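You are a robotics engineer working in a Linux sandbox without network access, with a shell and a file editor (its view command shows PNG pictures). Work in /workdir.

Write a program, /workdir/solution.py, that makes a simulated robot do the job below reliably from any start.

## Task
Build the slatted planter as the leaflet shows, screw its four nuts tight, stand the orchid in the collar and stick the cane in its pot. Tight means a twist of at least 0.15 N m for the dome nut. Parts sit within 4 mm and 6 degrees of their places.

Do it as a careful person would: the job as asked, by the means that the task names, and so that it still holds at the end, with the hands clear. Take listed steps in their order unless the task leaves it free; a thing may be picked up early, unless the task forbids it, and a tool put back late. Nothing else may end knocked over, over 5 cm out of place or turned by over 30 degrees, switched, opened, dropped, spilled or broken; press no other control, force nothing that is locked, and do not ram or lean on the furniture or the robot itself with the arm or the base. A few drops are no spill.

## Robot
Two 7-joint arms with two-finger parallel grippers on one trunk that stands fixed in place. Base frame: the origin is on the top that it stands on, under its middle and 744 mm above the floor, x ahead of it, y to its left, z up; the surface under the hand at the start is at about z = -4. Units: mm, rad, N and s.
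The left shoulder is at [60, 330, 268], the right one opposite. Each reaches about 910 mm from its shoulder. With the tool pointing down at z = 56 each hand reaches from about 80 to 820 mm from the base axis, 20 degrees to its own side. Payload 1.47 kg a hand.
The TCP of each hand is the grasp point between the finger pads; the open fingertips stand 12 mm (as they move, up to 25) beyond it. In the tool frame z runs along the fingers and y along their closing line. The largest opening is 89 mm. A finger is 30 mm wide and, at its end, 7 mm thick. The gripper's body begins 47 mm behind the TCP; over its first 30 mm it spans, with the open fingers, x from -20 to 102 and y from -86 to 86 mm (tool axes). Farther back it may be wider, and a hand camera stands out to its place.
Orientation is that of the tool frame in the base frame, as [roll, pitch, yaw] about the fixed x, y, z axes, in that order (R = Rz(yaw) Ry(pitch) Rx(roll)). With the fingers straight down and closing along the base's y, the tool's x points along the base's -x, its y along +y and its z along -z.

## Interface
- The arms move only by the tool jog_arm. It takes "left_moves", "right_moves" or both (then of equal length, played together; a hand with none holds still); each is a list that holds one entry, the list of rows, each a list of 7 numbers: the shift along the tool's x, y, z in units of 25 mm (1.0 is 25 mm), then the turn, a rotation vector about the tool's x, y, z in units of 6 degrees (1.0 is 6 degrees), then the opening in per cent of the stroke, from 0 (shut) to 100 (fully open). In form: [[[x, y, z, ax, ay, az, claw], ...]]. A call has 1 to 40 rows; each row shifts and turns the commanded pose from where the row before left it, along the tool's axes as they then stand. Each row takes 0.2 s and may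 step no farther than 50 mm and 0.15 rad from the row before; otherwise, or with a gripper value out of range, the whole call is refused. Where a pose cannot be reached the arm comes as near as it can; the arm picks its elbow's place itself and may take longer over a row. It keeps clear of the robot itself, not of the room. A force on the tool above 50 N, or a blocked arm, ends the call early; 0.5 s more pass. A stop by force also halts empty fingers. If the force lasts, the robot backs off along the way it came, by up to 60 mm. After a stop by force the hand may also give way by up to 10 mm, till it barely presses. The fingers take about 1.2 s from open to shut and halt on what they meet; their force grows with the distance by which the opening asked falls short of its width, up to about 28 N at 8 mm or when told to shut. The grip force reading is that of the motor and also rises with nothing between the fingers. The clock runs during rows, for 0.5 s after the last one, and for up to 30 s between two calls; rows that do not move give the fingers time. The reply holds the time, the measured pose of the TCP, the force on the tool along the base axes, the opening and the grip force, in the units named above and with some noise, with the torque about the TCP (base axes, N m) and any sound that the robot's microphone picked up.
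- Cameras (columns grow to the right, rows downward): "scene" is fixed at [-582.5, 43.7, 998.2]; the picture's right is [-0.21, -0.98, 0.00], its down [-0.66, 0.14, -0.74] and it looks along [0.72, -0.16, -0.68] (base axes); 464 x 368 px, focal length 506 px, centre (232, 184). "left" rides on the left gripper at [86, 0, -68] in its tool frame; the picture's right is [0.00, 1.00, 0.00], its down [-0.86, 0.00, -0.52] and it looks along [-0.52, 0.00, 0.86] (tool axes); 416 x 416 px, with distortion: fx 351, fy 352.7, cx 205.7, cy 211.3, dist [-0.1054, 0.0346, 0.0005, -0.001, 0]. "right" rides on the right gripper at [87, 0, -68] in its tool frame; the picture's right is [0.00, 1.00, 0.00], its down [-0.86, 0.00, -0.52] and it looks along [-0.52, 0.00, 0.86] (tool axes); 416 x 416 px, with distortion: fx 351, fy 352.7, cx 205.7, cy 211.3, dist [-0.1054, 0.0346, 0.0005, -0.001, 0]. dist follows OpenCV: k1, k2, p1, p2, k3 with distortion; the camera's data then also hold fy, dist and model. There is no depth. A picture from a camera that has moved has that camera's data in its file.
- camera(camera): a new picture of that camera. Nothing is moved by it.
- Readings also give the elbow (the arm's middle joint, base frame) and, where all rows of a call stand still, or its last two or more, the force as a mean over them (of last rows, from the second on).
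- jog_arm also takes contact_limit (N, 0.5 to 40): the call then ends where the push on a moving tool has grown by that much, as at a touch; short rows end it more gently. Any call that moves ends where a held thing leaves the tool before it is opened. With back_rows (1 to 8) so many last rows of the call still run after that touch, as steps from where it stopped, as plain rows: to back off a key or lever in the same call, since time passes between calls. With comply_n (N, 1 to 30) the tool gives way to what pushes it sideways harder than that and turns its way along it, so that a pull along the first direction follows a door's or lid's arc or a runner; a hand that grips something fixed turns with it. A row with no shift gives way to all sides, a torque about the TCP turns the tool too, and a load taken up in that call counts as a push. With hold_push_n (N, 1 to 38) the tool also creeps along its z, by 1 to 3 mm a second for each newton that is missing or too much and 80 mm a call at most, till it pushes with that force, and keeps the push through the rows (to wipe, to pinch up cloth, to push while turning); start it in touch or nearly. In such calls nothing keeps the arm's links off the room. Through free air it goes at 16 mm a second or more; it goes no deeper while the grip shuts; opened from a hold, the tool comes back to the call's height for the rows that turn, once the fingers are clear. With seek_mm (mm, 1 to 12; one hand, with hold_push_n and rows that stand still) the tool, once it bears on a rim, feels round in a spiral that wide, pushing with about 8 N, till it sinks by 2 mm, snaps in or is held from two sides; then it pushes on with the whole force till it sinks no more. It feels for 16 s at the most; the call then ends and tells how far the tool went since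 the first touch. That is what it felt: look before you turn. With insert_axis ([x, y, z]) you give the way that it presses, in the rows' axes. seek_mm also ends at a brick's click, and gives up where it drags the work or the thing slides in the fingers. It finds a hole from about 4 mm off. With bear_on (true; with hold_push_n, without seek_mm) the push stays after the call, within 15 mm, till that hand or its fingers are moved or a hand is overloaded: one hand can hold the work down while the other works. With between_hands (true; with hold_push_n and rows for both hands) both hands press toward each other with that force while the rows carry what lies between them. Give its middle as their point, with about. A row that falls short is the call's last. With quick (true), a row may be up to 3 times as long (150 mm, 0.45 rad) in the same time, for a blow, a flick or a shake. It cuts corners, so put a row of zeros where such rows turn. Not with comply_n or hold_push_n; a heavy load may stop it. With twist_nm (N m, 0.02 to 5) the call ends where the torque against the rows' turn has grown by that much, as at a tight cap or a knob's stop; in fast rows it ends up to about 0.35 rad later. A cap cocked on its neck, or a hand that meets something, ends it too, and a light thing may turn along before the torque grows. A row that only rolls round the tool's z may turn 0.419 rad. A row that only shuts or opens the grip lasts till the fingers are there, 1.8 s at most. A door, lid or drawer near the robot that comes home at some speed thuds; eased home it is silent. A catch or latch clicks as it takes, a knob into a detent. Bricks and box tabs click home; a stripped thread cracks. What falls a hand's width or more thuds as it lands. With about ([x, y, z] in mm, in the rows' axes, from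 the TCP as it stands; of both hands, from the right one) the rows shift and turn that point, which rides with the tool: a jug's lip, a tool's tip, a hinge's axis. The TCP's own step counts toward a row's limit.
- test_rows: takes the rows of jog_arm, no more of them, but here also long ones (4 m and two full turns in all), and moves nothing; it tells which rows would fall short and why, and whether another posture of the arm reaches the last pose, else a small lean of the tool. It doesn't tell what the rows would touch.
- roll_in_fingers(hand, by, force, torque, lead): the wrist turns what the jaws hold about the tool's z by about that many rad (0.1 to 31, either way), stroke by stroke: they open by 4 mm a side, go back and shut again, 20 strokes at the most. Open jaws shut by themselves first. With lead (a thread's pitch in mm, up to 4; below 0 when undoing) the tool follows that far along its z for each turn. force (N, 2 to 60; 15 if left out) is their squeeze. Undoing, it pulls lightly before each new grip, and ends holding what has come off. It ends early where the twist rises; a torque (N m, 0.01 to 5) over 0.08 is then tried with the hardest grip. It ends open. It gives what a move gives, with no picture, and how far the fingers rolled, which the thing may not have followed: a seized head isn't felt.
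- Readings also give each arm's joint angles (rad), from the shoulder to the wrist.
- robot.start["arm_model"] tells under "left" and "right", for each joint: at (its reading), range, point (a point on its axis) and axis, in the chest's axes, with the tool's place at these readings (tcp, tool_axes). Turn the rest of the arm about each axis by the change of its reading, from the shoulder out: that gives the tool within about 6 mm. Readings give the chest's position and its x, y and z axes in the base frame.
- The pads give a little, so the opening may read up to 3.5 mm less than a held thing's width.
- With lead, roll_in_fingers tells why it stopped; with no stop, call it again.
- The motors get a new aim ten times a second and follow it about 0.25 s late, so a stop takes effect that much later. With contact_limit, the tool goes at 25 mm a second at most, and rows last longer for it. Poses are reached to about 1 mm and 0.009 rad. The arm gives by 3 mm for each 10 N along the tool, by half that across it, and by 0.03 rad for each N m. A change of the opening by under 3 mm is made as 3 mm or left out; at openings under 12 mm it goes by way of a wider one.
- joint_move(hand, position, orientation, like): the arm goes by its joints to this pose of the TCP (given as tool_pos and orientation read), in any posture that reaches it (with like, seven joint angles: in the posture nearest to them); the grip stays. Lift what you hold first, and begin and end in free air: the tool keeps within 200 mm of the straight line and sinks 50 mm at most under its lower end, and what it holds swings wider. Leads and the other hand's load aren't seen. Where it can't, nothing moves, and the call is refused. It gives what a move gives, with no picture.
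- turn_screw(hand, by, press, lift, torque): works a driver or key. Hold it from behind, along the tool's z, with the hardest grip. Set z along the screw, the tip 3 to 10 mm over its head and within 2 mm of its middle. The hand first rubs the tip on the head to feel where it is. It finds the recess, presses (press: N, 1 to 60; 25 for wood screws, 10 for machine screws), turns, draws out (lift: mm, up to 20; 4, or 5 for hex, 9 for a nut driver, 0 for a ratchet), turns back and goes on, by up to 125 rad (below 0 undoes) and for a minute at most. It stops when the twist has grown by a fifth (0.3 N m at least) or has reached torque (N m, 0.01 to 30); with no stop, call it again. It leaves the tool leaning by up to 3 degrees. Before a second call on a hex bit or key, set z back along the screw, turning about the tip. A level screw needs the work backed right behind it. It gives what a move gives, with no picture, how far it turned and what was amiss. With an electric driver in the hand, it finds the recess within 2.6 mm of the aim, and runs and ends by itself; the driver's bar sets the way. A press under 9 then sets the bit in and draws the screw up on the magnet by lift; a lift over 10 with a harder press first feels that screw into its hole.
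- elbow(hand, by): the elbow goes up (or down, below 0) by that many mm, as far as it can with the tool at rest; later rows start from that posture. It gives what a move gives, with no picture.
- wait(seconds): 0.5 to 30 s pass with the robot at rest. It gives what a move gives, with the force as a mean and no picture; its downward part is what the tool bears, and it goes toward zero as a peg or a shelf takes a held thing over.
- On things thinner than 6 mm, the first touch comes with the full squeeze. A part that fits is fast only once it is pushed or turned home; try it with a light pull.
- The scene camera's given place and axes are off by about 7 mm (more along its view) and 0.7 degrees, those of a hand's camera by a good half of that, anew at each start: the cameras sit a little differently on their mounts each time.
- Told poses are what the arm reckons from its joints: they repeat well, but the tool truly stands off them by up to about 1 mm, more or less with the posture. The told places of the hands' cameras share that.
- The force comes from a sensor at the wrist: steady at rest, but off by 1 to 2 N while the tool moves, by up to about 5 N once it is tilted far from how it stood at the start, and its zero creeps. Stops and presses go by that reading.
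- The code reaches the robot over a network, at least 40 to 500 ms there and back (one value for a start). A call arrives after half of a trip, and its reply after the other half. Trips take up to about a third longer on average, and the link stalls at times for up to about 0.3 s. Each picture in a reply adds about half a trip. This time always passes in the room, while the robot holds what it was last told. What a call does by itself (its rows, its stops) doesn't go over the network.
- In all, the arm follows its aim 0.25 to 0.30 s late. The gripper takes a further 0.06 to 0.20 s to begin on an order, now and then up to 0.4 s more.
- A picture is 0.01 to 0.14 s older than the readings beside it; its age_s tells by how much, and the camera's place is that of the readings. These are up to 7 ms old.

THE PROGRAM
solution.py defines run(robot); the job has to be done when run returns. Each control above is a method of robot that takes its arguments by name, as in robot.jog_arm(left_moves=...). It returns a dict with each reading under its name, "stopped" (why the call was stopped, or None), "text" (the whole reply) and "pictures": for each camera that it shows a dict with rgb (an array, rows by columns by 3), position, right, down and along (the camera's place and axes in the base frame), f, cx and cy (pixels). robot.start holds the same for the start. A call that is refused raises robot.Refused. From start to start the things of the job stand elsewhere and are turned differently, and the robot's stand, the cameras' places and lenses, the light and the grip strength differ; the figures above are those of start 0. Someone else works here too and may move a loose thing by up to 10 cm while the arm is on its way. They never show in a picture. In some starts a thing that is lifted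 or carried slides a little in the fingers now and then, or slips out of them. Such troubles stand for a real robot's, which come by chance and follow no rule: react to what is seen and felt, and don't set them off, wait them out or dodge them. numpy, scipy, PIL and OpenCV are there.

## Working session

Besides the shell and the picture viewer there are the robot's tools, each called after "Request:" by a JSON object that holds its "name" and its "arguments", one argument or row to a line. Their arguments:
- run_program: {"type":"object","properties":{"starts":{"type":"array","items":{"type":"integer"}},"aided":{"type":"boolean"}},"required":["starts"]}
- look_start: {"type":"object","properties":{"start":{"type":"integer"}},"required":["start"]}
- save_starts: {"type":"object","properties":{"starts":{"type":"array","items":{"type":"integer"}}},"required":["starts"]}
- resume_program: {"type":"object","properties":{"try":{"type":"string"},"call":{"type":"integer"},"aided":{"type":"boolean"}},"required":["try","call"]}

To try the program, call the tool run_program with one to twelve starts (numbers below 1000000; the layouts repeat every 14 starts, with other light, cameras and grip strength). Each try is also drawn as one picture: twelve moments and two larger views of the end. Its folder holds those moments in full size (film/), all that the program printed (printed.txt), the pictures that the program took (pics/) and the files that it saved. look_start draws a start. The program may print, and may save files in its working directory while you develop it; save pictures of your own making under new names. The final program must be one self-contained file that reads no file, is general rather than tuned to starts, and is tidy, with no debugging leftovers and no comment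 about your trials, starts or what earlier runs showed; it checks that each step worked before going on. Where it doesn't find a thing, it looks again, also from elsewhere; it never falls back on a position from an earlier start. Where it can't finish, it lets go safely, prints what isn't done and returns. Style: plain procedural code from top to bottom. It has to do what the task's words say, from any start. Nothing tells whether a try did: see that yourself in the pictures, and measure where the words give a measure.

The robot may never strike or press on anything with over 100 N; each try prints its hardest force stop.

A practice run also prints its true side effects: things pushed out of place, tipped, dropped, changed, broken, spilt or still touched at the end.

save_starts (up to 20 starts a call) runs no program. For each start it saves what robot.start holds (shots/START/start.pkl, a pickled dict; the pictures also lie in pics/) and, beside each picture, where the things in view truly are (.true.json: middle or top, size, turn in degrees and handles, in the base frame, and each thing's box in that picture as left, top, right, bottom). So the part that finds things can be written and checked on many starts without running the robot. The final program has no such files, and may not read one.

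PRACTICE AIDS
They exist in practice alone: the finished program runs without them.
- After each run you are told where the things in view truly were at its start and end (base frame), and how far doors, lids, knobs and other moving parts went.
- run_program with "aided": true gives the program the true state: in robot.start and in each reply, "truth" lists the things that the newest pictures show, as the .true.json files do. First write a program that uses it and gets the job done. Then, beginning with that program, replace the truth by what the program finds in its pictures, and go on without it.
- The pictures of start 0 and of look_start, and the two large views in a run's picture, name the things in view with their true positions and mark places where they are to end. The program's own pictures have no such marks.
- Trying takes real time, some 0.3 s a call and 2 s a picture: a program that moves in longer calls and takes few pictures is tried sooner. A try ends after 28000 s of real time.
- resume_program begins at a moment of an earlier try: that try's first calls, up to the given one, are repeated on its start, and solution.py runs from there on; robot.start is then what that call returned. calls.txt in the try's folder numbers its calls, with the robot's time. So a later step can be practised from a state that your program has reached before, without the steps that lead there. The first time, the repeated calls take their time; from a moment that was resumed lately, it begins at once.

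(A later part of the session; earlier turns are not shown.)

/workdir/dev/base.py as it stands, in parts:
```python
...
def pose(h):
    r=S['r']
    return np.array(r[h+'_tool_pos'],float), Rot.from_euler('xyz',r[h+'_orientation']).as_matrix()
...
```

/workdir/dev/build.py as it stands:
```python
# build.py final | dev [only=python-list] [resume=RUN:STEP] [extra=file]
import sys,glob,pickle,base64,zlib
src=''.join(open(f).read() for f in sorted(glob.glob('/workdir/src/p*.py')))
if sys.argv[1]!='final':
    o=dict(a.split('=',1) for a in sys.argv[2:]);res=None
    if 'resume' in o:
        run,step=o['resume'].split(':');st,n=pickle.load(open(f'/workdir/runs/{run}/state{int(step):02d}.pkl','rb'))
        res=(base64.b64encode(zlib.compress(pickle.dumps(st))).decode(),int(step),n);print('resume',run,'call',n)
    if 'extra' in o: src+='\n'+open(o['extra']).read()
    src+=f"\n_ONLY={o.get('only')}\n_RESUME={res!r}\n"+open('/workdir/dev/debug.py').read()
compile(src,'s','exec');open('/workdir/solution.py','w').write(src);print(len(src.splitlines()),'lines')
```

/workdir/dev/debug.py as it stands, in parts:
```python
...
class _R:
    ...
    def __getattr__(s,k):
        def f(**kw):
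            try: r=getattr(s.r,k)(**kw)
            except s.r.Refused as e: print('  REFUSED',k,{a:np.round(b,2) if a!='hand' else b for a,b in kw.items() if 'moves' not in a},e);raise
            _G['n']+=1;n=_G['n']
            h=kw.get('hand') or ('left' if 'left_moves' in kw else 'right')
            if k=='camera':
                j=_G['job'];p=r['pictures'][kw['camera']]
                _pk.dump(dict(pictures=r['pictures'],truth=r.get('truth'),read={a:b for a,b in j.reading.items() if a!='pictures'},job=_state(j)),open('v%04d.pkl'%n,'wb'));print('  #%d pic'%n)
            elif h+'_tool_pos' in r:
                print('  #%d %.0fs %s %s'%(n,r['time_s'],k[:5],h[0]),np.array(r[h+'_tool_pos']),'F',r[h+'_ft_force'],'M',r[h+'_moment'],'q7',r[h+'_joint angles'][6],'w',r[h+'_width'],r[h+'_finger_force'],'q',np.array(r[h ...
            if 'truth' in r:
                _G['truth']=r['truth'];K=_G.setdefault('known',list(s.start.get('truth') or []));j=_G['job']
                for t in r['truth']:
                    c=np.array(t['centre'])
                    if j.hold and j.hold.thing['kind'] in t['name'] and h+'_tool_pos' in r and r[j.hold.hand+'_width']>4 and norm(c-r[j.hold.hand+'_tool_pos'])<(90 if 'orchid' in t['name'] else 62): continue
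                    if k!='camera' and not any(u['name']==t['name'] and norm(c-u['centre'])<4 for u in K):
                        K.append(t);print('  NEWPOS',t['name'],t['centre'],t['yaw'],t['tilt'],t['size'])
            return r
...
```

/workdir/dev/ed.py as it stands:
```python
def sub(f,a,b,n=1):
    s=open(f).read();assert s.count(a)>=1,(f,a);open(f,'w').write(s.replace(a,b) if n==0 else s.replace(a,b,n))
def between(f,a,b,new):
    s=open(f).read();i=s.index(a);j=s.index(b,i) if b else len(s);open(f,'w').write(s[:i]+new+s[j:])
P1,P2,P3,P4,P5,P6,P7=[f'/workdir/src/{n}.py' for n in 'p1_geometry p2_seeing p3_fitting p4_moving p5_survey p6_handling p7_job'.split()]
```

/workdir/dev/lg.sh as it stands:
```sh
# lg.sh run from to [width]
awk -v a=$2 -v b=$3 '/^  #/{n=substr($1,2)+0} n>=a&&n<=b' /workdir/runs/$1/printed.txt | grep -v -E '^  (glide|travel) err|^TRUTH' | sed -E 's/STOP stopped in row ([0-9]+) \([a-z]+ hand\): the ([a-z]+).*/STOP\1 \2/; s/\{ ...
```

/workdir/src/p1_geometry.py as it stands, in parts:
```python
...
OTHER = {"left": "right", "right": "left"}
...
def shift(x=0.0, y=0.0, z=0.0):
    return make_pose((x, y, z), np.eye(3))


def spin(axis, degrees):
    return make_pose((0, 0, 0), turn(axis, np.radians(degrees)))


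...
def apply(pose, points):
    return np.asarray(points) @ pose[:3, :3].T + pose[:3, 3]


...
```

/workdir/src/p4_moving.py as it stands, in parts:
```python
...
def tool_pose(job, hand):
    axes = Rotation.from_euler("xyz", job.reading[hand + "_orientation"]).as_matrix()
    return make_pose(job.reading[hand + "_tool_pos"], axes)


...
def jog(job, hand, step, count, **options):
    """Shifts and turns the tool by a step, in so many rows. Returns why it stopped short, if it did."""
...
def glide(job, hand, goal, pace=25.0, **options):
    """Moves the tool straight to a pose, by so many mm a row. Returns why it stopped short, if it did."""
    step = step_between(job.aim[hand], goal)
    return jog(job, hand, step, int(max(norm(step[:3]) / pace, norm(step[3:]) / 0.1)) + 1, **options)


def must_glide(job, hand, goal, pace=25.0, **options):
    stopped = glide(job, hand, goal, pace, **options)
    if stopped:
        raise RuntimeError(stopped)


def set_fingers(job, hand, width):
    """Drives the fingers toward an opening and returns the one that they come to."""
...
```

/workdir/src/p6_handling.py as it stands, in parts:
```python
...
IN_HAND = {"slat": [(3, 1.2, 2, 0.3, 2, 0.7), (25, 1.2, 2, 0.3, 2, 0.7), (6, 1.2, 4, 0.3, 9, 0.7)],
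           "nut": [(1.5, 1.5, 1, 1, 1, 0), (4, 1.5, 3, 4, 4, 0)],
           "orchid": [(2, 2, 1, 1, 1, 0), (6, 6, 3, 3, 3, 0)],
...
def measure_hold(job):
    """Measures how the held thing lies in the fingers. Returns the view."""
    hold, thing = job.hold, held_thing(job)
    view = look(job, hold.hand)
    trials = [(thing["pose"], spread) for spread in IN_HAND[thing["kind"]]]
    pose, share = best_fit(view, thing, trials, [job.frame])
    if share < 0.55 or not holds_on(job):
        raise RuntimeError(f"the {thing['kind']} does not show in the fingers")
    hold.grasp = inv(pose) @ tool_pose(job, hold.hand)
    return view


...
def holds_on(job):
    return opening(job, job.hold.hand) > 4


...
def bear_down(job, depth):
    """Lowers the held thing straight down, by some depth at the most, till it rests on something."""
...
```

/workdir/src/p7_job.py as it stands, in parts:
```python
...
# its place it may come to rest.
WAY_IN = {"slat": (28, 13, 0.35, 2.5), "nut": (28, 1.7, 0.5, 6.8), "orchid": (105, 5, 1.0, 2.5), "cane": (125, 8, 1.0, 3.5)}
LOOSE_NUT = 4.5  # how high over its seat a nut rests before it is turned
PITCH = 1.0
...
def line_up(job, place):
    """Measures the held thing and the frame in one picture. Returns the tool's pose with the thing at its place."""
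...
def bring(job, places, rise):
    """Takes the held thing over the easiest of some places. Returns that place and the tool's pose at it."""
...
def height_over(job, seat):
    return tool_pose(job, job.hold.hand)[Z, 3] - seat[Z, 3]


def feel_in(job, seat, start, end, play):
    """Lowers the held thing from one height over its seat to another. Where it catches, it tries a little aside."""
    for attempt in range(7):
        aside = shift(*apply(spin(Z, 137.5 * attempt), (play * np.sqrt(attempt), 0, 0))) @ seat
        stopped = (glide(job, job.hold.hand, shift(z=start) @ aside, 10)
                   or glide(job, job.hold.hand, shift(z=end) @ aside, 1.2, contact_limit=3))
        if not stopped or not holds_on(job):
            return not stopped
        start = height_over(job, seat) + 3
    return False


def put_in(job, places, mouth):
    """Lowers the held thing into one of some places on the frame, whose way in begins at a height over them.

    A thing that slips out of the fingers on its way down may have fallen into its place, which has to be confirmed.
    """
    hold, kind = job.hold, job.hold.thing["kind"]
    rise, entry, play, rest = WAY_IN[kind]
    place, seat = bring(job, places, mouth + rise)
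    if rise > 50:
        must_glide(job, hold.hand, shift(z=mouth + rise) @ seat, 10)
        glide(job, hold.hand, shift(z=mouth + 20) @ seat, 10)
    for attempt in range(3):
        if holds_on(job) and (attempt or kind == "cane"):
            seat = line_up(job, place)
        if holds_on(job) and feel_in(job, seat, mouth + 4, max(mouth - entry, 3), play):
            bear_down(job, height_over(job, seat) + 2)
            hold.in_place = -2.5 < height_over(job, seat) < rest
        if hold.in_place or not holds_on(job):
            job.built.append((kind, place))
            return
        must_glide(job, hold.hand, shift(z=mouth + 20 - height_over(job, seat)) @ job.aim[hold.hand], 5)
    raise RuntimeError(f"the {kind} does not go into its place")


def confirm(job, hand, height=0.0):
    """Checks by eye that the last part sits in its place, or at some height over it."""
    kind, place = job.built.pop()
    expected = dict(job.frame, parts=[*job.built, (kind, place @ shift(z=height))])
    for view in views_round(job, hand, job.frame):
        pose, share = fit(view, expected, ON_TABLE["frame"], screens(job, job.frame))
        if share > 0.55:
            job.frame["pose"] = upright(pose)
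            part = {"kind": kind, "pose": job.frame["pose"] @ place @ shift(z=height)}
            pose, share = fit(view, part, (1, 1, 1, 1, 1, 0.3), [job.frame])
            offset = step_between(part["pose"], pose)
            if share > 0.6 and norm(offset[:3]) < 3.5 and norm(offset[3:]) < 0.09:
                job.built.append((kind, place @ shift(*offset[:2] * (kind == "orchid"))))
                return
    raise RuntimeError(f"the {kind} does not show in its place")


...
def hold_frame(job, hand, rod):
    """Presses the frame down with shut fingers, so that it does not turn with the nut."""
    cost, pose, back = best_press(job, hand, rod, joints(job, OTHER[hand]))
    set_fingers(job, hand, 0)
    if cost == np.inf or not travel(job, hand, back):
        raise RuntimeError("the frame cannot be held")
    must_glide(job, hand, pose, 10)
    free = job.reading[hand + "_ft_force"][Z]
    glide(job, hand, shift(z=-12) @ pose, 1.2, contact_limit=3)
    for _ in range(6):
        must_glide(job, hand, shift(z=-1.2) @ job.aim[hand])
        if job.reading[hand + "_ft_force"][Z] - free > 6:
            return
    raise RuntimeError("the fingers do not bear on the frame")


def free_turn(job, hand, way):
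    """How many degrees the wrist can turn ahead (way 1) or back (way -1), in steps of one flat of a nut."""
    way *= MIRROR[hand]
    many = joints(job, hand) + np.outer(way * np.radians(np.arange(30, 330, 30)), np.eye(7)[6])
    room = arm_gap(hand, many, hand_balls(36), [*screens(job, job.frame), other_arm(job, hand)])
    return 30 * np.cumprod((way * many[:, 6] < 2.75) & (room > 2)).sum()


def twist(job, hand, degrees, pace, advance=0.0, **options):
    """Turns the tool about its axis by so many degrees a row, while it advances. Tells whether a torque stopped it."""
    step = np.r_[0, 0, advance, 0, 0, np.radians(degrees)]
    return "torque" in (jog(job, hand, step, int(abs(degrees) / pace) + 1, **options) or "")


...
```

```bash
cd /workdir && for s in 28 34; do echo == $s; bash dev/lg.sh 020_start$s 0 60 200| grep -v -E "joint|jog_a" | awk '/Trouble/{exit}1' | tr '\n' '|' | sed 's/ pic| fit/ fit/g; s/ pic|/ /g' | tr '|' '\n' | awk '!/fit frame/ || ++k%2==0'; done
```

```text
== 28
STEP 0 finding the parts call 0 real 0s
 #4  #6  #8  #10  #12  #14  sightings leaflet 0.69(618,-56,45) 0.43(874,-200,84) 0.41(930,-208,87)
 fit leaflet (617.9 -50.1 0.6 h44.7 t0.1) d[ 4.08 4.28 4.62 -0.1 -0.07 -0.32] share 0.98
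 fit leaflet (619.4 -51.1 -0.9 h45.2 t0.1) d[4.45 2.46 3.14 0.07 0.01 0.17] share 1.00
 fit leaflet (621.4 -49.4 -3.8 h45.4 t0.0) d[ 7.1 2.27 0.24 -0.01 -0. 0.37] share 0.86
 fit leaflet (622.1 -47.8 -3.9 h45.5 t0.0) d[ 8.67 2.86 0.13 -0.02 -0.01 0.52] share 0.37
 fit leaflet (618.1 -55.9 -4.0 h44.7 t0.0) d[ 0.19 -0. 0. 0. -0. -0.27] share 0.03
 fit leaflet (620.1 -48.1 -2.8 h45.3 t0.0) d[ 7.11 4.07 1.17 -0. -0.01 0.3 ] share 0.90
 #16  #18  #20  #22  #24  #26  sightings leaflet 0.75(618,-48,45)
 fit leaflet (617.9 -50.1 0.6 h44.7 t0.1) d[-1.56 -1.36 4.61 -0.09 -0.07 -0.33] share 0.98
 fit leaflet (619.4 -51.1 -0.9 h45.2 t0.1) d[-1.19 -3.2 3.12 0.07 0.01 0.17] share 1.00
 fit leaflet (621.5 -49.3 -4.0 h45.4 t0.0) d[ 1.54 -3.36 0.03 -0.01 -0. 0.38] share 0.86
 fit leaflet (622.6 -47.4 -4.0 h45.7 t0.0) d[ 3.68 -2.89 0.03 -0.01 -0. 0.7 ] share 0.37
 fit leaflet (619.5 -46.5 -4.0 h45.1 t0.0) d[ 2.12 0. 0.01 -0. -0. 0.14] share 0.01
 fit leaflet (620.1 -48.1 -2.8 h45.3 t0.0) d[ 1.44 -1.59 1.23 -0. -0.01 0.3 ] share 0.90
 fit leaflet (624.9 -49.2 -3.5 h45.3 t0.0) d[ 4.05 -5.75 0.51 0. -0. 0.29] share 1.00
 fit leaflet (618.7 -42.5 -3.0 h45.2 t0.0) d[4.37 3.34 1. 0. 0. 0.22] share 0.94
 fit leaflet (618.0 -48.0 -4.0 h45.0 t0.0) d[-0. 0. 0. 0. 0. 0.] share 0.00
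 fit leaflet (618.0 -48.0 -4.0 h45.0 t0.0) d[-0. 0. 0. 0. 0. 0.] share 0.00
 fit leaflet (618.0 -48.0 -4.0 h45.0 t0.0) d[-0. 0. 0. 0. 0. 0.] share 0.00
 fit leaflet (618.0 -48.0 -4.0 h45.0 t0.0) d[-0. 0. 0. 0. 0. 0.] share 0.00
 sightings frame 0.61(486,-164,129)
 sightings holder 0.67(754,-456,36) 0.36(578,-440,84) 0.36(526,-500,12)
 sightings orchid 0.82(802,-328,170)
 #29  sightings frame 0.81(486,-161,129)
 fit frame (488.4 -164.1 1.9 h129.2 t0.5) d[-0.04 0.02 0.12 0.02 0.01 -0. ] share 0.92
 #31  sightings frame 0.69(485,-167,129)
 fit frame (486.9 -161.2 1.9 h129.3 t0.4) d[ 0.02 -0.06 0.04 -0.04 -0. 0.01] share 0.93
 #33  sightings frame 0.70(489,-167,129)
 fit frame (484.5 -165.1 1.2 h129.4 t0.3) d[ 0.01 0.01 0.02 0.01 -0.01 0. ] share 0.96
 #35  sightings frame 0.82(484,-162,129)
 fit frame (487.8 -163.1 2.0 h129.2 t0.6) d[-0.03 0.01 0.02 0.02 0.04 0. ] share 0.90
 #37  sightings frame 0.82(487,-163,129)
 fit frame (487.5 -165.6 1.9 h129.1 t0.3) d[-0.01 0.02 0.02 0.03 -0. 0.01] share 0.92
 #39  sightings frame 0.79(487,-168,129)
 fit frame (485.0 -164.1 2.4 h129.1 t0.2) d[ 0. -0.01 0. -0.01 -0.01 0. ] share 0.90
 #43  sightings frame 0.65(488,-161,129)
 fit frame (487.6 -160.2 1.7 h128.9 t0.4) d[-0.01 0.01 -0. 0.01 0.02 -0. ] share 0.96
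 calibrate left [ 1.86 -1.53 3.42] [-0.23 -0.05 -0.47] frame (486.8 -164.1 -1.3 h129.6 t0.0)
 #48  sightings frame 0.68(483,-161,129)
 fit frame (485.3 -162.3 -0.2 h129.4 t0.4) d[-0. 0.01 0. 0.01 0.01 0. ] share 0.97
 #50  sightings frame 0.57(485,-168,129)
 fit frame (484.5 -168.2 0.2 h129.4 t0.2) d[ 0.02 0. 0.02 -0.01 -0. 0. ] share 0.92
 #52  sightings frame 0.64(487,-162,129)
 fit frame (488.2 -164.4 -1.1 h129.4 t0.3) d[-0.01 0.02 0.01 0.01 -0. 0.01] share 0.95
 #54  sightings frame 0.74(479,-164,129)
 fit frame (481.9 -166.1 -2.1 h129.0 t0.3) d[-0.02 -0. 0.01 -0.01 0.01 -0. ] share 0.94
 #56  sightings frame 0.75(481,-166,129)
 fit frame (482.0 -164.8 -0.8 h129.3 t0.5) d[-0.02 0.02 -0.05 0.03 0.03 0.01] share 0.94
 #58  sightings frame 0.67(487,-167,129)
 fit frame (486.7 -166.5 -0.6 h129.4 t0.2) d[ 0.01 0.02 0.01 0.01 -0.01 0. ] share 0.91
 #60  sightings frame 0.61(489,-163,129)
 fit frame (488.6 -161.8 -0.6 h128.9 t0.4) d[-0.01 0. -0. 0.01 0.02 -0. ] share 0.96
== 34
STEP 0 finding the parts call 0 real 0s
 #4  #6  #8  #10  NEWPOS dome nut [116.0, -191.0, 0.0] 94.0 0 [23.0, 23.0, 18.0]
 #12  #14  sightings leaflet 0.70(458,-336,-12) 0.53(474,-264,-12) 0.41(490,-672,26)
 fit leaflet (468.4 -337.5 -5.4 h-11.4 t0.0) d[10.47 0.71 -1.42 -0.01 -0. 0.57] share 1.00
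 fit leaflet (472.1 -337.3 -3.4 h-11.5 t0.0) d[14.05 1.66 0.56 -0.01 0. 0.47] share 0.65
 fit leaflet (458.0 -336.0 -4.0 h-12.0 t0.0) d[ 0. 0. 0. 0. 0. -0.] share 0.00
 fit leaflet (458.0 -336.0 -4.0 h-12.0 t0.0) d[ 0. 0. 0. 0. 0. -0.] share 0.00
 fit leaflet (467.6 -330.2 -3.8 h-11.6 t0.0) d[ 8.22 7.63 0.2 -0.01 0. 0.44] share 0.99
 fit leaflet (464.2 -332.9 -0.6 h-11.8 t0.1) d[ 5.37 4.31 3.37 -0.09 -0.03 0.2 ] share 0.93
 #16  #18  #20  #22  #24  #26  sightings leaflet 0.74(466,-328,-12) 0.52(482,-248,-12)
 fit leaflet (468.4 -337.5 -5.5 h-11.4 t0.0) d[ 4.35 -8.78 -1.46 -0.01 -0. 0.57] share 1.00
 fit leaflet (472.3 -337.4 -3.7 h-11.5 t0.0) d[ 8.07 -7.85 0.33 -0.01 0. 0.5 ] share 0.65
 fit leaflet (466.0 -328.0 -4.0 h-12.0 t0.0) d[ 0. 0. 0. 0. 0. -0.] share 0.00
 fit leaflet (466.0 -328.0 -4.0 h-12.0 t0.0) d[ 0. 0. 0. 0. 0. -0.] share 0.00
 fit leaflet (467.6 -330.2 -3.8 h-11.6 t0.0) d[ 2.06 -1.83 0.2 -0.01 0. 0.44] share 0.99
 fit leaflet (464.2 -332.9 -0.6 h-11.8 t0.1) d[-0.78 -5.17 3.39 -0.09 -0.03 0.21] share 0.93
 fit leaflet (470.1 -327.1 -11.6 h-10.5 t0.0) d[ 3.8 1.73 -7.62 -0.02 -0.04 1.51] share 1.00
 fit leaflet (468.3 -329.1 -10.4 h-10.0 t0.2) d[ 2.46 -0.63 -6.42 0.16 -0.1 1.99] share 0.85
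 fit leaflet (470.1 -333.6 -1.3 h-10.6 t0.1) d[ 5.19 -4.62 2.75 0.09 0.01 1.39] share 1.00
 fit leaflet (472.8 -332.4 -4.0 h-10.6 t0.0) d[ 7.52 -2.86 -0.04 0. 0. 1.43] share 0.61
 fit leaflet (474.5 -329.3 -3.9 h-10.8 t0.0) d[ 8.55 0.44 0.05 0.01 -0. 1.16] share 0.36
 fit leaflet (470.9 -327.1 -3.9 h-10.4 t0.0) d[ 4.61 1.88 0.11 -0.01 0. 1.55] share 0.82
 sightings frame 0.56(254,-312,87)
 sightings holder 0.72(182,-636,78) 0.37(390,-360,24) 0.36(370,-424,29) 0.36(298,-484,36) 0.35(226,-476,29)
 sightings orchid 0.77(318,-628,170)
 #29  sightings frame 0.75(263,-309,87)
 fit frame (262.4 -310.8 -2.0 h85.7 t0.1) d[-0.04 0.01 0.01 0.01 0.01 -0.01] share 0.93
 #31  sightings frame 0.71(256,-310,87)
 fit frame (256.2 -308.4 -4.0 h85.7 t0.1) d[ 0.03 -0.02 0.03 -0.01 -0.02 -0. ] share 0.95
 #33  sightings frame 0.77(262,-317,87)
 fit frame (263.3 -316.1 -1.9 h85.8 t0.2) d[ 0.01 0. 0.02 0.01 0.01 -0. ] share 0.93
 #36  sightings frame 0.74(257,-310,87)
 fit frame (258.7 -307.7 -3.1 h85.6 t0.2) d[ 0.01 0.01 -0.01 0.02 -0.01 -0.01] share 0.90
 #39  sightings frame 0.67(264,-310,87)
 fit frame (266.3 -307.9 -6.0 h86.2 t0.6) d[ 0.03 -0.02 0.01 -0.03 -0.01 0.01] share 0.94
 NEWPOS leaflet [567.0, -351.0, 123.0] -101.0 0 [420.0, 193.0, 265.0]
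 #42  sightings frame 0.72(257,-310,87)
 fit frame (258.6 -307.7 -3.0 h85.7 t0.1) d[ 0. -0. 0. 0. -0. 0.] share 0.94
 #44  sightings frame 0.75(261,-307,84)
 fit frame (261.3 -308.0 -3.0 h85.6 t0.2) d[ 0.02 -0.01 -0. -0.02 -0.02 -0.01] share 0.89
```

```bash
cd /workdir && cp -r src src_bak4 && cd dev && cat > e1.py <<'E'
from ed import *
between(P7,'def feel_in','def confirm','''def feel_in(job, seat, start, end, play):
    """Lowers the held thing from one height over its seat past another. Where it catches, it tries a little aside."""
    for attempt in range(7):
        aside = shift(*apply(spin(Z, 137.5 * attempt), (play * np.sqrt(attempt), 0, 0))) @ seat
        if not glide(job, job.hold.hand, shift(z=start) @ aside, 10):
            glide(job, job.hold.hand, shift(z=end - 2) @ aside, 1.2, contact_limit=3)
        if height_over(job, seat) < end or not holds_on(job):
            return holds_on(job)
        start = height_over(job, seat) + 3
    return False


def gauge(job, seat, mouth):
    """Corrects the height of a nut's seat by touching the rod's tip with the nut's underside, beside its hole."""
    hand, over = job.hold.hand, shift(z=mouth + 6) @ seat @ shift(y=6.5)
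    if not glide(job, hand, over, 10):
        glide(job, hand, shift(z=-11) @ over, 1.2, contact_limit=2.5)
    seat = shift(z=height_over(job, seat) - mouth) @ seat
    glide(job, hand, shift(z=4) @ job.aim[hand])
    return seat


def put_in(job, places, mouth):
    """Lowers the held thing into one of some places on the frame, whose way in begins at a height over them.

    A thing that slips out of the fingers on its way down may have fallen into its place, which has to be confirmed.
    """
    hold, kind = job.hold, job.hold.thing["kind"]
    rise, entry, play, rest = WAY_IN[kind]
    place, seat = bring(job, places, mouth + rise)
    if rise > 50:
        must_glide(job, hold.hand, shift(z=mouth + rise) @ seat, 10)
        glide(job, hold.hand, shift(z=mouth + 20) @ seat, 10)
    for attempt in range(3):
        if holds_on(job) and (attempt or kind == "cane"):
            seat = line_up(job, place)
        if holds_on(job) and kind == "nut":
            seat = gauge(job, seat, mouth)
        if holds_on(job) and feel_in(job, seat, mouth + 4, max(mouth - entry, 5), play):
            bear_down(job, height_over(job, seat) + 2)
            hold.in_place = -2.5 < height_over(job, seat) < rest
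        if hold.in_place or not holds_on(job):
            job.built.append((kind, place))
            return seat
        must_glide(job, hold.hand, shift(z=mouth + 20 - height_over(job, seat)) @ job.aim[hold.hand], 5)
    raise RuntimeError(f"the {kind} does not go into its place")


''')
sub(P7,'"slat": (28, 13, 0.35, 2.5), "nut": (28, 1.7, 0.5, 6.8), "orchid": (105, 5, 1.0, 2.5), "cane": (125, 8, 1.0, 3.5)','"slat": (28, 11, 0.35, 2.5), "nut": (28, 2.3, 0.6, 6.5), "orchid": (105, 5, 1, 2.5), "cane": (125, 6, 1, 3.5)')
sub(P6,'"nut": [(1.5, 1.5, 1, 1, 1, 0), (4, 1.5, 3, 4, 4, 0)]','"nut": [(1, 1, 0.1, 0.1, 0.1, 0)]')
sub(P6,'''    if share < 0.55 or not holds_on(job):
        raise RuntimeError(f"the {thing['kind']} does not show in the fingers")
    hold.grasp = inv(pose) @ tool_pose(job, hold.hand)
''','''    if share > 0.55:
        hold.grasp = inv(pose) @ tool_pose(job, hold.hand)
    elif thing["kind"] != "nut" or not holds_on(job):
        raise RuntimeError(f"the {thing['kind']} does not show in the fingers")
''')
between(P7,'    free = job.reading[hand + "_ft_force"][Z]','def free_turn','''    free = job.reading[hand + "_ft_force"][Z]
    glide(job, hand, shift(z=-12) @ pose, 1.2, contact_limit=3)
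    jog(job, hand, np.zeros(6), 6, hold_push_n=12, bear_on=True, insert_axis=(-pose[Z, :3]).tolist())
    if job.reading[hand + "_ft_force"][Z] - free < 6:
        raise RuntimeError("the fingers do not bear on the frame")


''')
sub('/workdir/dev/debug.py',"'F',r[h+'_ft_force'],","'F',r[h+'_ft_force'],'oF%.0f'%r[OTHER[h]+'_ft_force'][2],")
E
python3 e1.py; cat > x5.py <<'E'
def screw_down(job, seat):
    hand, width = job.hold.hand, job.hold.way.open
    snug, turned = False, 0
    while turned < 12 * 360:
        ahead = free_turn(job, hand, 1)
        turned += max(ahead, 50)
        if snug:
            for k in range(26): twist(job, hand, 2.5, 1.5)
            for k in range(3):
                set_fingers(job, hand, width); twist(job, hand, -50, 23); set_fingers(job, hand, 0)
                twist(job, hand, 55, 1.5, twist_nm=(.25,.2,.3)[k])
            return
        advance = min(PITCH * ahead / 360, height_over(job, seat) + 1)
        snug = not snug and twist(job, hand, ahead, 20, advance, twist_nm=0.1)
        set_fingers(job, hand, width)
        twist(job, hand, -min(free_turn(job, hand, -1), 90 if snug else 360), 23)
        if set_fingers(job, hand, 0) < 15:
            break
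    raise RuntimeError("the nut does not get tight")
E
cd ..; python3 dev/build.py dev 'only=[11]' resume=020_start36:11 extra=dev/x5.py
```

```text
resume 020_start36 call 286
1797 lines
```

Request:
{"name": "resume_program", "arguments": {
  "try": "020_start36",
  "call": 286,
  "aided": true
}}

```text
start 36: the program ran to its end; ended at 1188 s after 363 calls; force stops 0; side effects: none; picture: runs/021_start36/film.png
truly, at the start (base frame, mm): planter frame middle [467.0, -45.0, 43.0], turned 158.0 degrees; dark slat middle [190.0, 140.0, -3.0], turned -35.0 degrees; dark slat middle [372.0, 144.0, -3.0], turned -103.0 degrees; pale slat middle [247.0, -138.0, -3.0], turned -178.0 degrees; pale slat middle [475.0, -253.0, -3.0], turned 36.0 degrees; dark slat middle [236.0, -22.0, -3.0], turned -76.0 degrees; dark slat middle [256.0, 383.0, -3.0], turned 112.0 degrees; pale slat middle [343.0, -514.0, -3.0], turned 13.0 degrees; pale slat middle [207.0, -320.0, -3.0], turned -55.0 degrees; dark slat middle [557.0, 282.0, -3.0], turned 95.0 degrees; dark slat middle [449.0, 368.0, -3.0], turned -178.0 degrees; potted orchid middle [526.0, -403.0, 93.0], turned -166.0 degrees; orchid cane middle [324.0, -397.0, 59.0], turned -84.0 degrees; dome nut middle [309.0, 38.0, -1.0], turned 85.0 degrees; dome nut middle [325.0, -51.0, -1.0], turned 53.0 degrees; dome nut middle [337.0, 422.0, -1.0], turned -101.0 degrees
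truly, at the end (base frame, mm): planter frame middle [473.0, -49.0, 43.0], turned 156.0 degrees; dark slat middle [422.0, -27.0, 51.0], turned -114.0 degrees; dark slat middle [422.0, -27.0, 23.0], turned -114.0 degrees; pale slat middle [496.0, 2.0, 65.0], turned 156.0 degrees; pale slat middle [495.0, 2.0, 37.0], turned -24.0 degrees; pale slat middle [450.0, -100.0, 37.0], turned -24.0 degrees; pale slat middle [451.0, -101.0, 65.0], turned 156.0 degrees; dark slat middle [422.0, -27.0, 79.0], turned 66.0 degrees; potted orchid middle [526.0, -403.0, 93.0], turned -166.0 degrees; orchid cane middle [324.0, -397.0, 59.0], turned -84.0 degrees; dome nut middle [309.0, 38.0, -1.0], turned 85.0 degrees; dome nut middle [325.0, -51.0, -1.0], turned 53.0 degrees; dome nut middle [337.0, 422.0, -1.0], turned -101.0 degrees
```

```bash
cd /workdir && d=$(ls runs | tail -1); echo $d; bash dev/lg.sh $d 296 420 | sed -E 's/jog_a //' | awk '!/w 3[56]\./' | cut -c1-135
```

```text
021_start36
 #296 joint r [557.2 73.9 163.9] F [-0.2, 0.0, -0.3] oF-1 M [0.0, -0.03, 0.0] q7 -0.154 w 21.3 23.0 
 #297 joint r [541.9 -14.9 150.9] F [-0.3, 0.2, -0.3] oF-1 M [-0.03, -0.04, 0.02] q7 -0.569 w 21.3 22.5 
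 #298 pic
 fit nut (542.6 -14.8 122.8 h37.5 t0.4) d[ 0.34 -0.06 0.01 -0. 0. 0. ] share 0.96
 fit frame (468.8 -45.1 -10.4 h157.4 t0.1) d[ 0.19 0.06 -0.65 0.14 -0.04 -0.04] share 0.84
 #299 r [547.9 -17.3 128.6] F [-0.4, 0.5, -0.4] oF-1 M [-0.07, -0.05, 0.02] q7 -0.574 w 21.3 22.8 
 #300 r [547.6 -17. 124.2] F [-0.4, 0.3, 0.5] oF-1 M [-0.05, -0.03, 0.03] q7 -0.574 w 21.3 22.7 {'contact_limit': 2.5} STOP6 force
 #301 r [547.5 -17.2 128.1] F [-0.2, 0.3, -0.4] oF-1 M [-0.03, -0.02, 0.02] q7 -0.574 w 21.3 22.7 
 #302 r [541. -15.1 128.1] F [-0.2, 0.2, -0.4] oF-1 M [-0.03, -0.04, 0.02] q7 -0.565 w 21.3 22.9 
 #303 r [541.6 -15.1 120.2] F [0.0, 0.2, 0.3] oF-1 M [-0.02, 0.0, 0.01] q7 -0.564 w 21.3 23.3 CL3 STOP7 force
 #304 r [541.6 -15.1 120.2] F [0.1, 0.2, 0.4] oF-1 M [-0.02, 0.0, 0.02] q7 -0.564 w 21.3 23.5 CL3 STOP4 force
 #305 l [145.1 648.6 430.2] F [-0.6, -0.3, -0.7] oF0 M [0.04, -0.09, 0.01] q7 0.066 w 0.0 18.6 
 #306 joint l [433.1 697.2 279.7] F [0.5, 0.0, 1.2] oF0 M [-0.04, 0.16, 0.03] q7 -0.307 w 0.0 17.9 
 #307 joint l [569.4 365.6 169.9] F [1.2, 0.2, 1.2] oF0 M [-0.05, 0.24, 0.01] q7 -0.166 w 0.0 17.8 
 #308 joint l [342.2 17.1 151. ] F [2.4, -0.4, 1.4] oF0 M [0.15, 0.3, -0.19] q7 -0.003 w 0.0 18.3 
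 #309 l [394.2 -38. 115.3] F [2.6, -0.9, 1.4] oF0 M [0.17, 0.3, -0.16] q7 -0.021 w 0.0 18.1 
 #310 l [394.6 -38.2 109.5] F [2.2, -0.9, 2.2] oF0 M [0.18, 0.28, -0.11] q7 -0.021 w 0.0 17.9 CL3 STOP8 force
 #311 l [394.8 -38.5 109.2] F [-0.1, 1.8, 12.1] oF-0 M [0.11, 0.21, -0.13] q7 -0.021 w 0.0 17.5 {'hold_push_n': 12, 'bear_on': True, 'i
 #312 r [541.6 -15.6 119.8] F [-0.3, 0.5, -0.3] oF12 M [-0.06, -0.01, 0.03] q7 2.393 w 21.3 22.4 {'twist_nm': 0.1} 
 #315 r [541.6 -15.2 119.7] F [0.3, 0.7, 0.2] oF12 M [-0.05, -0.02, 0.02] q7 -2.039 w 21.3 23.0 
 #316 r [541.7 -15.3 118.9] F [-1.0, 0.1, 2.4] oF11 M [-0.04, -0.01, 0.05] q7 2.381 w 21.3 22.6 {'twist_nm': 0.1} 
 #319 r [541.3 -15.3 118.1] F [-0.2, 0.0, 0.0] oF11 M [-0.02, -0.01, 0.03] q7 -2.026 w 21.3 22.8 
 #320 r [541.6 -15.6 117.3] F [0.2, -0.5, 2.6] oF13 M [-0.01, -0.01, 0.03] q7 2.384 w 21.3 23.2 {'twist_nm': 0.1} 
 #323 r [541.3 -15.1 116.7] F [-0.1, 0.1, 0.1] oF11 M [-0.05, -0.02, 0.02] q7 -2.019 w 21.3 22.7 
 #324 r [541.5 -15.8 115.9] F [-1.4, -2.5, 2.7] oF11 M [-0.02, -0.02, 0.04] q7 2.391 w 21.3 22.9 {'twist_nm': 0.1} 
 #327 r [541.3 -15.1 115.3] F [-0.1, 0.2, -0.2] oF11 M [-0.05, 0.0, 0.01] q7 -2.016 w 21.3 23.2 
 #328 r [541.8 -15.9 114.5] F [0.1, -2.4, 2.2] oF13 M [-0.01, 0.01, 0.04] q7 2.395 w 21.3 23.1 {'twist_nm': 0.1} 
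 #331 r [541.9 -15.1 113.7] F [-0.6, -0.6, 0.1] oF11 M [-0.05, -0.02, 0.02] q7 -2.016 w 21.3 22.9 
 #332 r [541.9 -15.3 113. ] F [2.4, -0.8, 1.1] oF11 M [0.0, -0.02, 0.02] q7 2.395 w 21.3 23.0 {'twist_nm': 0.1} 
 #335 r [541.8 -15.2 112.6] F [0.0, -0.4, 0.1] oF11 M [0.0, 0.0, 0.02] q7 -2.011 w 21.3 22.9 
 #336 r [541.9 -15. 112.1] F [2.2, -0.5, -0.1] oF11 M [0.07, -0.09, 0.03] q7 2.398 w 21.3 23.0 {'twist_nm': 0.1} 
 #339 r [541.5 -15.2 112.3] F [-0.1, 0.1, 0.2] oF11 M [-0.01, 0.0, 0.02] q7 -2.014 w 21.3 23.3 
 #340 r [541.8 -15.7 111.4] F [0.3, -1.3, 0.0] oF13 M [-0.02, 0.01, 0.04] q7 2.395 w 21.3 22.9 {'twist_nm': 0.1} 
 #343 r [541.4 -15.1 112.8] F [0.3, -0.2, -0.1] oF11 M [-0.01, -0.01, 0.02] q7 -2.011 w 21.3 23.0 
 #344 r [542.4 -15. 112.5] F [0.2, 0.5, -0.1] oF12 M [-0.04, -0.04, -0.07] q7 -0.726 w 21.3 23.2 {'twist_nm': 0.1} STOP5 torque
 #347 r [542.1 -15.4 112.5] F [-0.7, -1.9, 0.4] oF12 M [-0.1, 0.02, 0.02] q7 -2.185 w 21.3 22.4 
 #348 r [542.1 -15.4 112.5] F [0.0, -0.7, -0.1] oF12 M [-0.01, -0.01, 0.13] q7 -2.149 w 21.3 23.1 
 #349 r [542.1 -15.4 112.5] F [-0.1, -0.3, -0.2] oF11 M [-0.03, -0.02, 0.13] q7 -2.11 w 21.3 22.8 
 #350 r [542. -15.4 112.5] F [0.0, -0.1, -0.2] oF12 M [-0.02, -0.03, 0.16] q7 -2.07 w 21.3 23.1 
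 #351 r [542. -15.4 112.5] F [-0.2, -0.1, -0.1] oF12 M [0.0, -0.02, 0.15] q7 -2.033 w 21.3 23.4 
 #352 r [542. -15.4 112.5] F [-0.2, 0.1, -0.3] oF12 M [-0.01, -0.03, 0.2] q7 -1.99 w 21.3 22.7 
 #353 r [542. -15.4 112.5] F [0.0, -0.1, -0.2] oF11 M [0.0, -0.01, 0.2] q7 -1.948 w 21.3 22.9 
 #354 r [541.9 -15.3 112.5] F [-0.3, 0.0, 0.0] oF12 M [-0.02, -0.04, 0.22] q7 -1.911 w 21.3 23.0 
 #355 r [541.9 -15.3 112.5] F [0.0, 0.0, -0.2] oF11 M [0.0, 0.0, 0.24] q7 -1.871 w 21.6 22.9 
 #356 r [541.9 -15.3 112.5] F [-0.1, -0.1, -0.1] oF12 M [0.01, -0.01, 0.28] q7 -1.833 w 21.6 22.6 
 #357 r [541.8 -15.3 112.4] F [0.3, 0.0, 0.0] oF12 M [-0.06, 0.04, 0.35] q7 -1.789 w 21.6 22.7 
 #358 r [541.7 -15.1 112.4] F [-0.4, -0.2, -0.1] oF12 M [0.0, -0.02, 0.3] q7 -1.751 w 21.6 23.1 
 #359 r [541.8 -15.2 112.5] F [-0.4, 0.0, -0.1] oF11 M [-0.01, 0.0, 0.25] q7 -1.71 w 22.1 22.5 
 #360 r [541.9 -15.2 112.4] F [-0.1, 0.1, -0.2] oF12 M [-0.01, -0.01, 0.23] q7 -1.67 w 22.4 23.2 
 #361 r [541.9 -15.2 112.4] F [0.0, 0.1, -0.2] oF12 M [0.01, -0.02, 0.21] q7 -1.628 w 22.4 23.5 
 #362 r [541.8 -15.1 112.4] F [-0.1, 0.0, -0.2] oF12 M [0.03, -0.02, 0.22] q7 -1.592 w 22.7 22.9 
 #363 r [541.7 -14.8 112.6] F [-0.2, 0.3, -0.1] oF12 M [-0.01, -0.02, 0.19] q7 -1.546 w 22.7 22.7 
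 #364 r [542.1 -15.2 112.6] F [-0.8, 0.0, -0.1] oF12 M [0.01, 0.02, 0.14] q7 -1.503 w 22.7 22.9 
 #365 r [542.1 -15.3 112.6] F [-0.1, 0.5, 0.0] oF12 M [-0.02, 0.0, 0.15] q7 -1.459 w 22.7 22.8 
 #366 r [542.1 -15.2 112.6] F [0.0, 0.1, -0.3] oF12 M [0.0, -0.01, 0.13] q7 -1.421 w 22.7 22.7 
 #367 r [542. -14.9 112.5] F [-0.5, -0.1, -0.2] oF12 M [0.0, -0.07, 0.11] q7 -1.375 w 22.7 23.1 
 #368 r [541.9 -14.7 112.5] F [0.0, 0.3, -0.4] oF12 M [-0.01, -0.02, 0.09] q7 -1.333 w 22.7 23.2 
 #369 r [542.1 -14.9 112.5] F [0.0, 0.1, -0.1] oF11 M [0.01, -0.02, 0.05] q7 -1.288 w 22.7 22.4 
 #370 r [542.1 -14.8 112.5] F [-0.1, 0.2, 0.0] oF12 M [-0.01, -0.03, 0.04] q7 -1.253 w 22.4 23.1 
 #371 r [542. -14.5 112.5] F [0.2, 0.3, -0.1] oF12 M [0.01, -0.01, 0.02] q7 -1.208 w 22.4 22.8 
 #372 r [542.1 -14.5 112.5] F [-0.2, 0.2, 0.2] oF12 M [0.01, -0.05, 0.0] q7 -1.171 w 22.1 23.0 
 #373 r [542.2 -14.7 112.5] F [-0.2, 0.0, 0.0] oF11 M [0.0, -0.02, -0.05] q7 -1.124 w 21.6 23.3 
 #376 r [541.7 -15.3 112.3] F [-1.8, -2.0, 0.6] oF11 M [-0.07, 0.0, 0.0] q7 -1.941 w 22.4 22.6 
 #377 r [541.8 -15.1 112.3] F [-1.0, 0.4, -0.1] oF11 M [-0.01, -0.01, -0.02] q7 -1.773 w 21.6 22.8 {'twist_nm': 0.25} STOP8 torque
 #380 r [541.7 -15.7 112.3] F [0.1, -1.5, 0.1] oF11 M [-0.03, -0.01, -0.06] q7 -2.574 w 21.6 22.7 
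 #381 r [541.7 -15.5 112.3] F [-0.1, -0.9, -0.1] oF12 M [0.01, -0.05, -0.1] q7 -2.515 w 21.3 23.2 {'twist_nm': 0.2} STOP4 torque
 #384 r [542.7 -14.7 112.3] F [2.3, -0.6, -0.1] oF11 M [0.02, -0.06, -0.05] q7 -3.054 w 21.6 22.9 
 #385 r [542.7 -14.7 112.2] F [0.5, -0.8, 0.2] oF11 M [0.02, -0.06, 0.03] q7 -2.95 w 21.6 22.7 {'twist_nm': 0.3} STOP6 torque
 #388 l [394.6 -38.5 112.5] F [2.6, -1.3, 1.4] oF0 M [0.2, 0.3, -0.13] q7 -0.024 w 0.0 17.7 
Trouble with a nut: the arm fell short
 #389 l [394.6 -38.4 118.3] F [2.4, -1.1, 1.6] oF0 M [0.2, 0.3, -0.13] q7 -0.024 w 0.0 18.3 
 #390 l [341.6 16.6 154.7] F [2.8, -1.3, 1.5] oF0 M [0.21, 0.32, -0.14] q7 -0.01 w 0.0 18.5 
 #393 l [341.5 16.7 154.6] F [2.7, -1.1, 1.4] oF-0 M [0.2, 0.32, -0.15] q7 -0.01 w 88.8 0.0 
 #394 joint l [ 438.2 -114. 359.4] F [0.2, -0.4, -0.5] oF-0 M [0.04, 0.01, 0.0] q7 -0.201 w 88.8 0.1 
 #395 pic
 #396 joint l [508.9 161.5 291. ] F [-0.1, -0.7, -0.6] oF-0 M [0.08, -0.03, 0.0] q7 1.257 w 88.8 0.1 
 #397 pic
 #398 joint l [144.3 648.8 430.4] F [-0.2, -0.6, -0.7] oF-0 M [0.08, -0.04, 0.01] q7 0.059 w 88.8 0.0 
 #399 r [ 145.5 -648.3 429.5] F [-0.3, 0.1, -0.3] oF-1 M [0.0, -0.05, 0.02] q7 0.065 w 88.5 0.1 
 #400 joint r [ 548.6 -394.4 291. ] F [0.1, 0.1, 0.1] oF-1 M [0.0, 0.03, 0.02] q7 -0.113 w 88.5 0.0 
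 #401 pic
 #402 joint r [ 202.8 -196.9 291.2] F [-0.7, 0.4, -0.5] oF-0 M [-0.06, -0.09, 0.03] q7 -1.197 w 88.5 0.0 
 #403 pic
 #404 joint r [ 600.7 -407.9 359.4] F [-0.5, 0.3, -0.7] oF-0 M [-0.04, -0.09, 0.0] q7 -0.169 w 88.5 0.1 
 #405 pic
 #406 joint r [ 399.2 -208.5 292.1] F [-0.3, 0.5, -0.2] oF-1 M [-0.07, -0.03, 0.01] q7 -1.574 w 88.5 0.1 
 #407 pic
 #408 joint r [ 145.3 -649.3 430.2] F [0.0, -0.1, -0.3] oF-1 M [0.03, 0.01, 0.01] q7 0.061 w 88.5 0.0 
 #409 joint l [567.6 421.2 290.9] F [-0.4, -0.7, -0.6] oF-0 M [0.09, -0.07, -0.02] q7 -0.159 w 88.8 0.1 
 #410 pic
 #411 joint l [221.7 224.1 291. ] F [-0.4, -0.4, -0.4] oF-0 M [0.06, -0.08, 0.0] q7 -1.328 w 88.8 0.2 
 #412 pic
 fit frame (469.4 -46.0 -10.5 h157.7 t0.1) d[-0.9 0.65 -0.13 -0. -0.06 0.27] share 0.90
 fit orchid (516.3 -405.5 -10.5 h-164.0 t0.0) d[-2.86 -1.76 -0.29 0.01 -0.02 -0. ] share 0.79
 sightings holder 0.77(322,-396,0)
 sightings nut 0.88(325,-51,0) 0.85(307,36,0) 0.82(337,423,0)
STEP 11 a nut call 412 real 1799s
 #413 joint l [146.4 648.3 430. ] F [-0.3, -0.4, -0.4] oF-0 M [0.05, -0.06, 0.01] q7 0.068 w 88.8 0.2 
 #414 r [ 145.7 -649. 430. ] F [-0.3, 0.0, -0.3] oF-0 M [0.02, -0.03, 0.01] q7 0.063 w 60.5 0.1 
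 #415 joint r [ 505.9 -495.2 324.1] F [-0.1, 0.1, -0.1] oF-0 M [0.0, 0.0, 0.01] q7 -0.258 w 60.5 0.1 
 #416 joint r [541.4 -15.1 163.4] F [-0.4, 0.1, -0.4] oF-1 M [0.02, -0.07, 0.01] q7 -0.576 w 60.5 0.1 
 #417 pic
 fit frame (469.7 -46.0 -10.3 h157.5 t0.0) d[-0.34 -0.15 0.27 0. -0.03 -0.21] share 0.85
```

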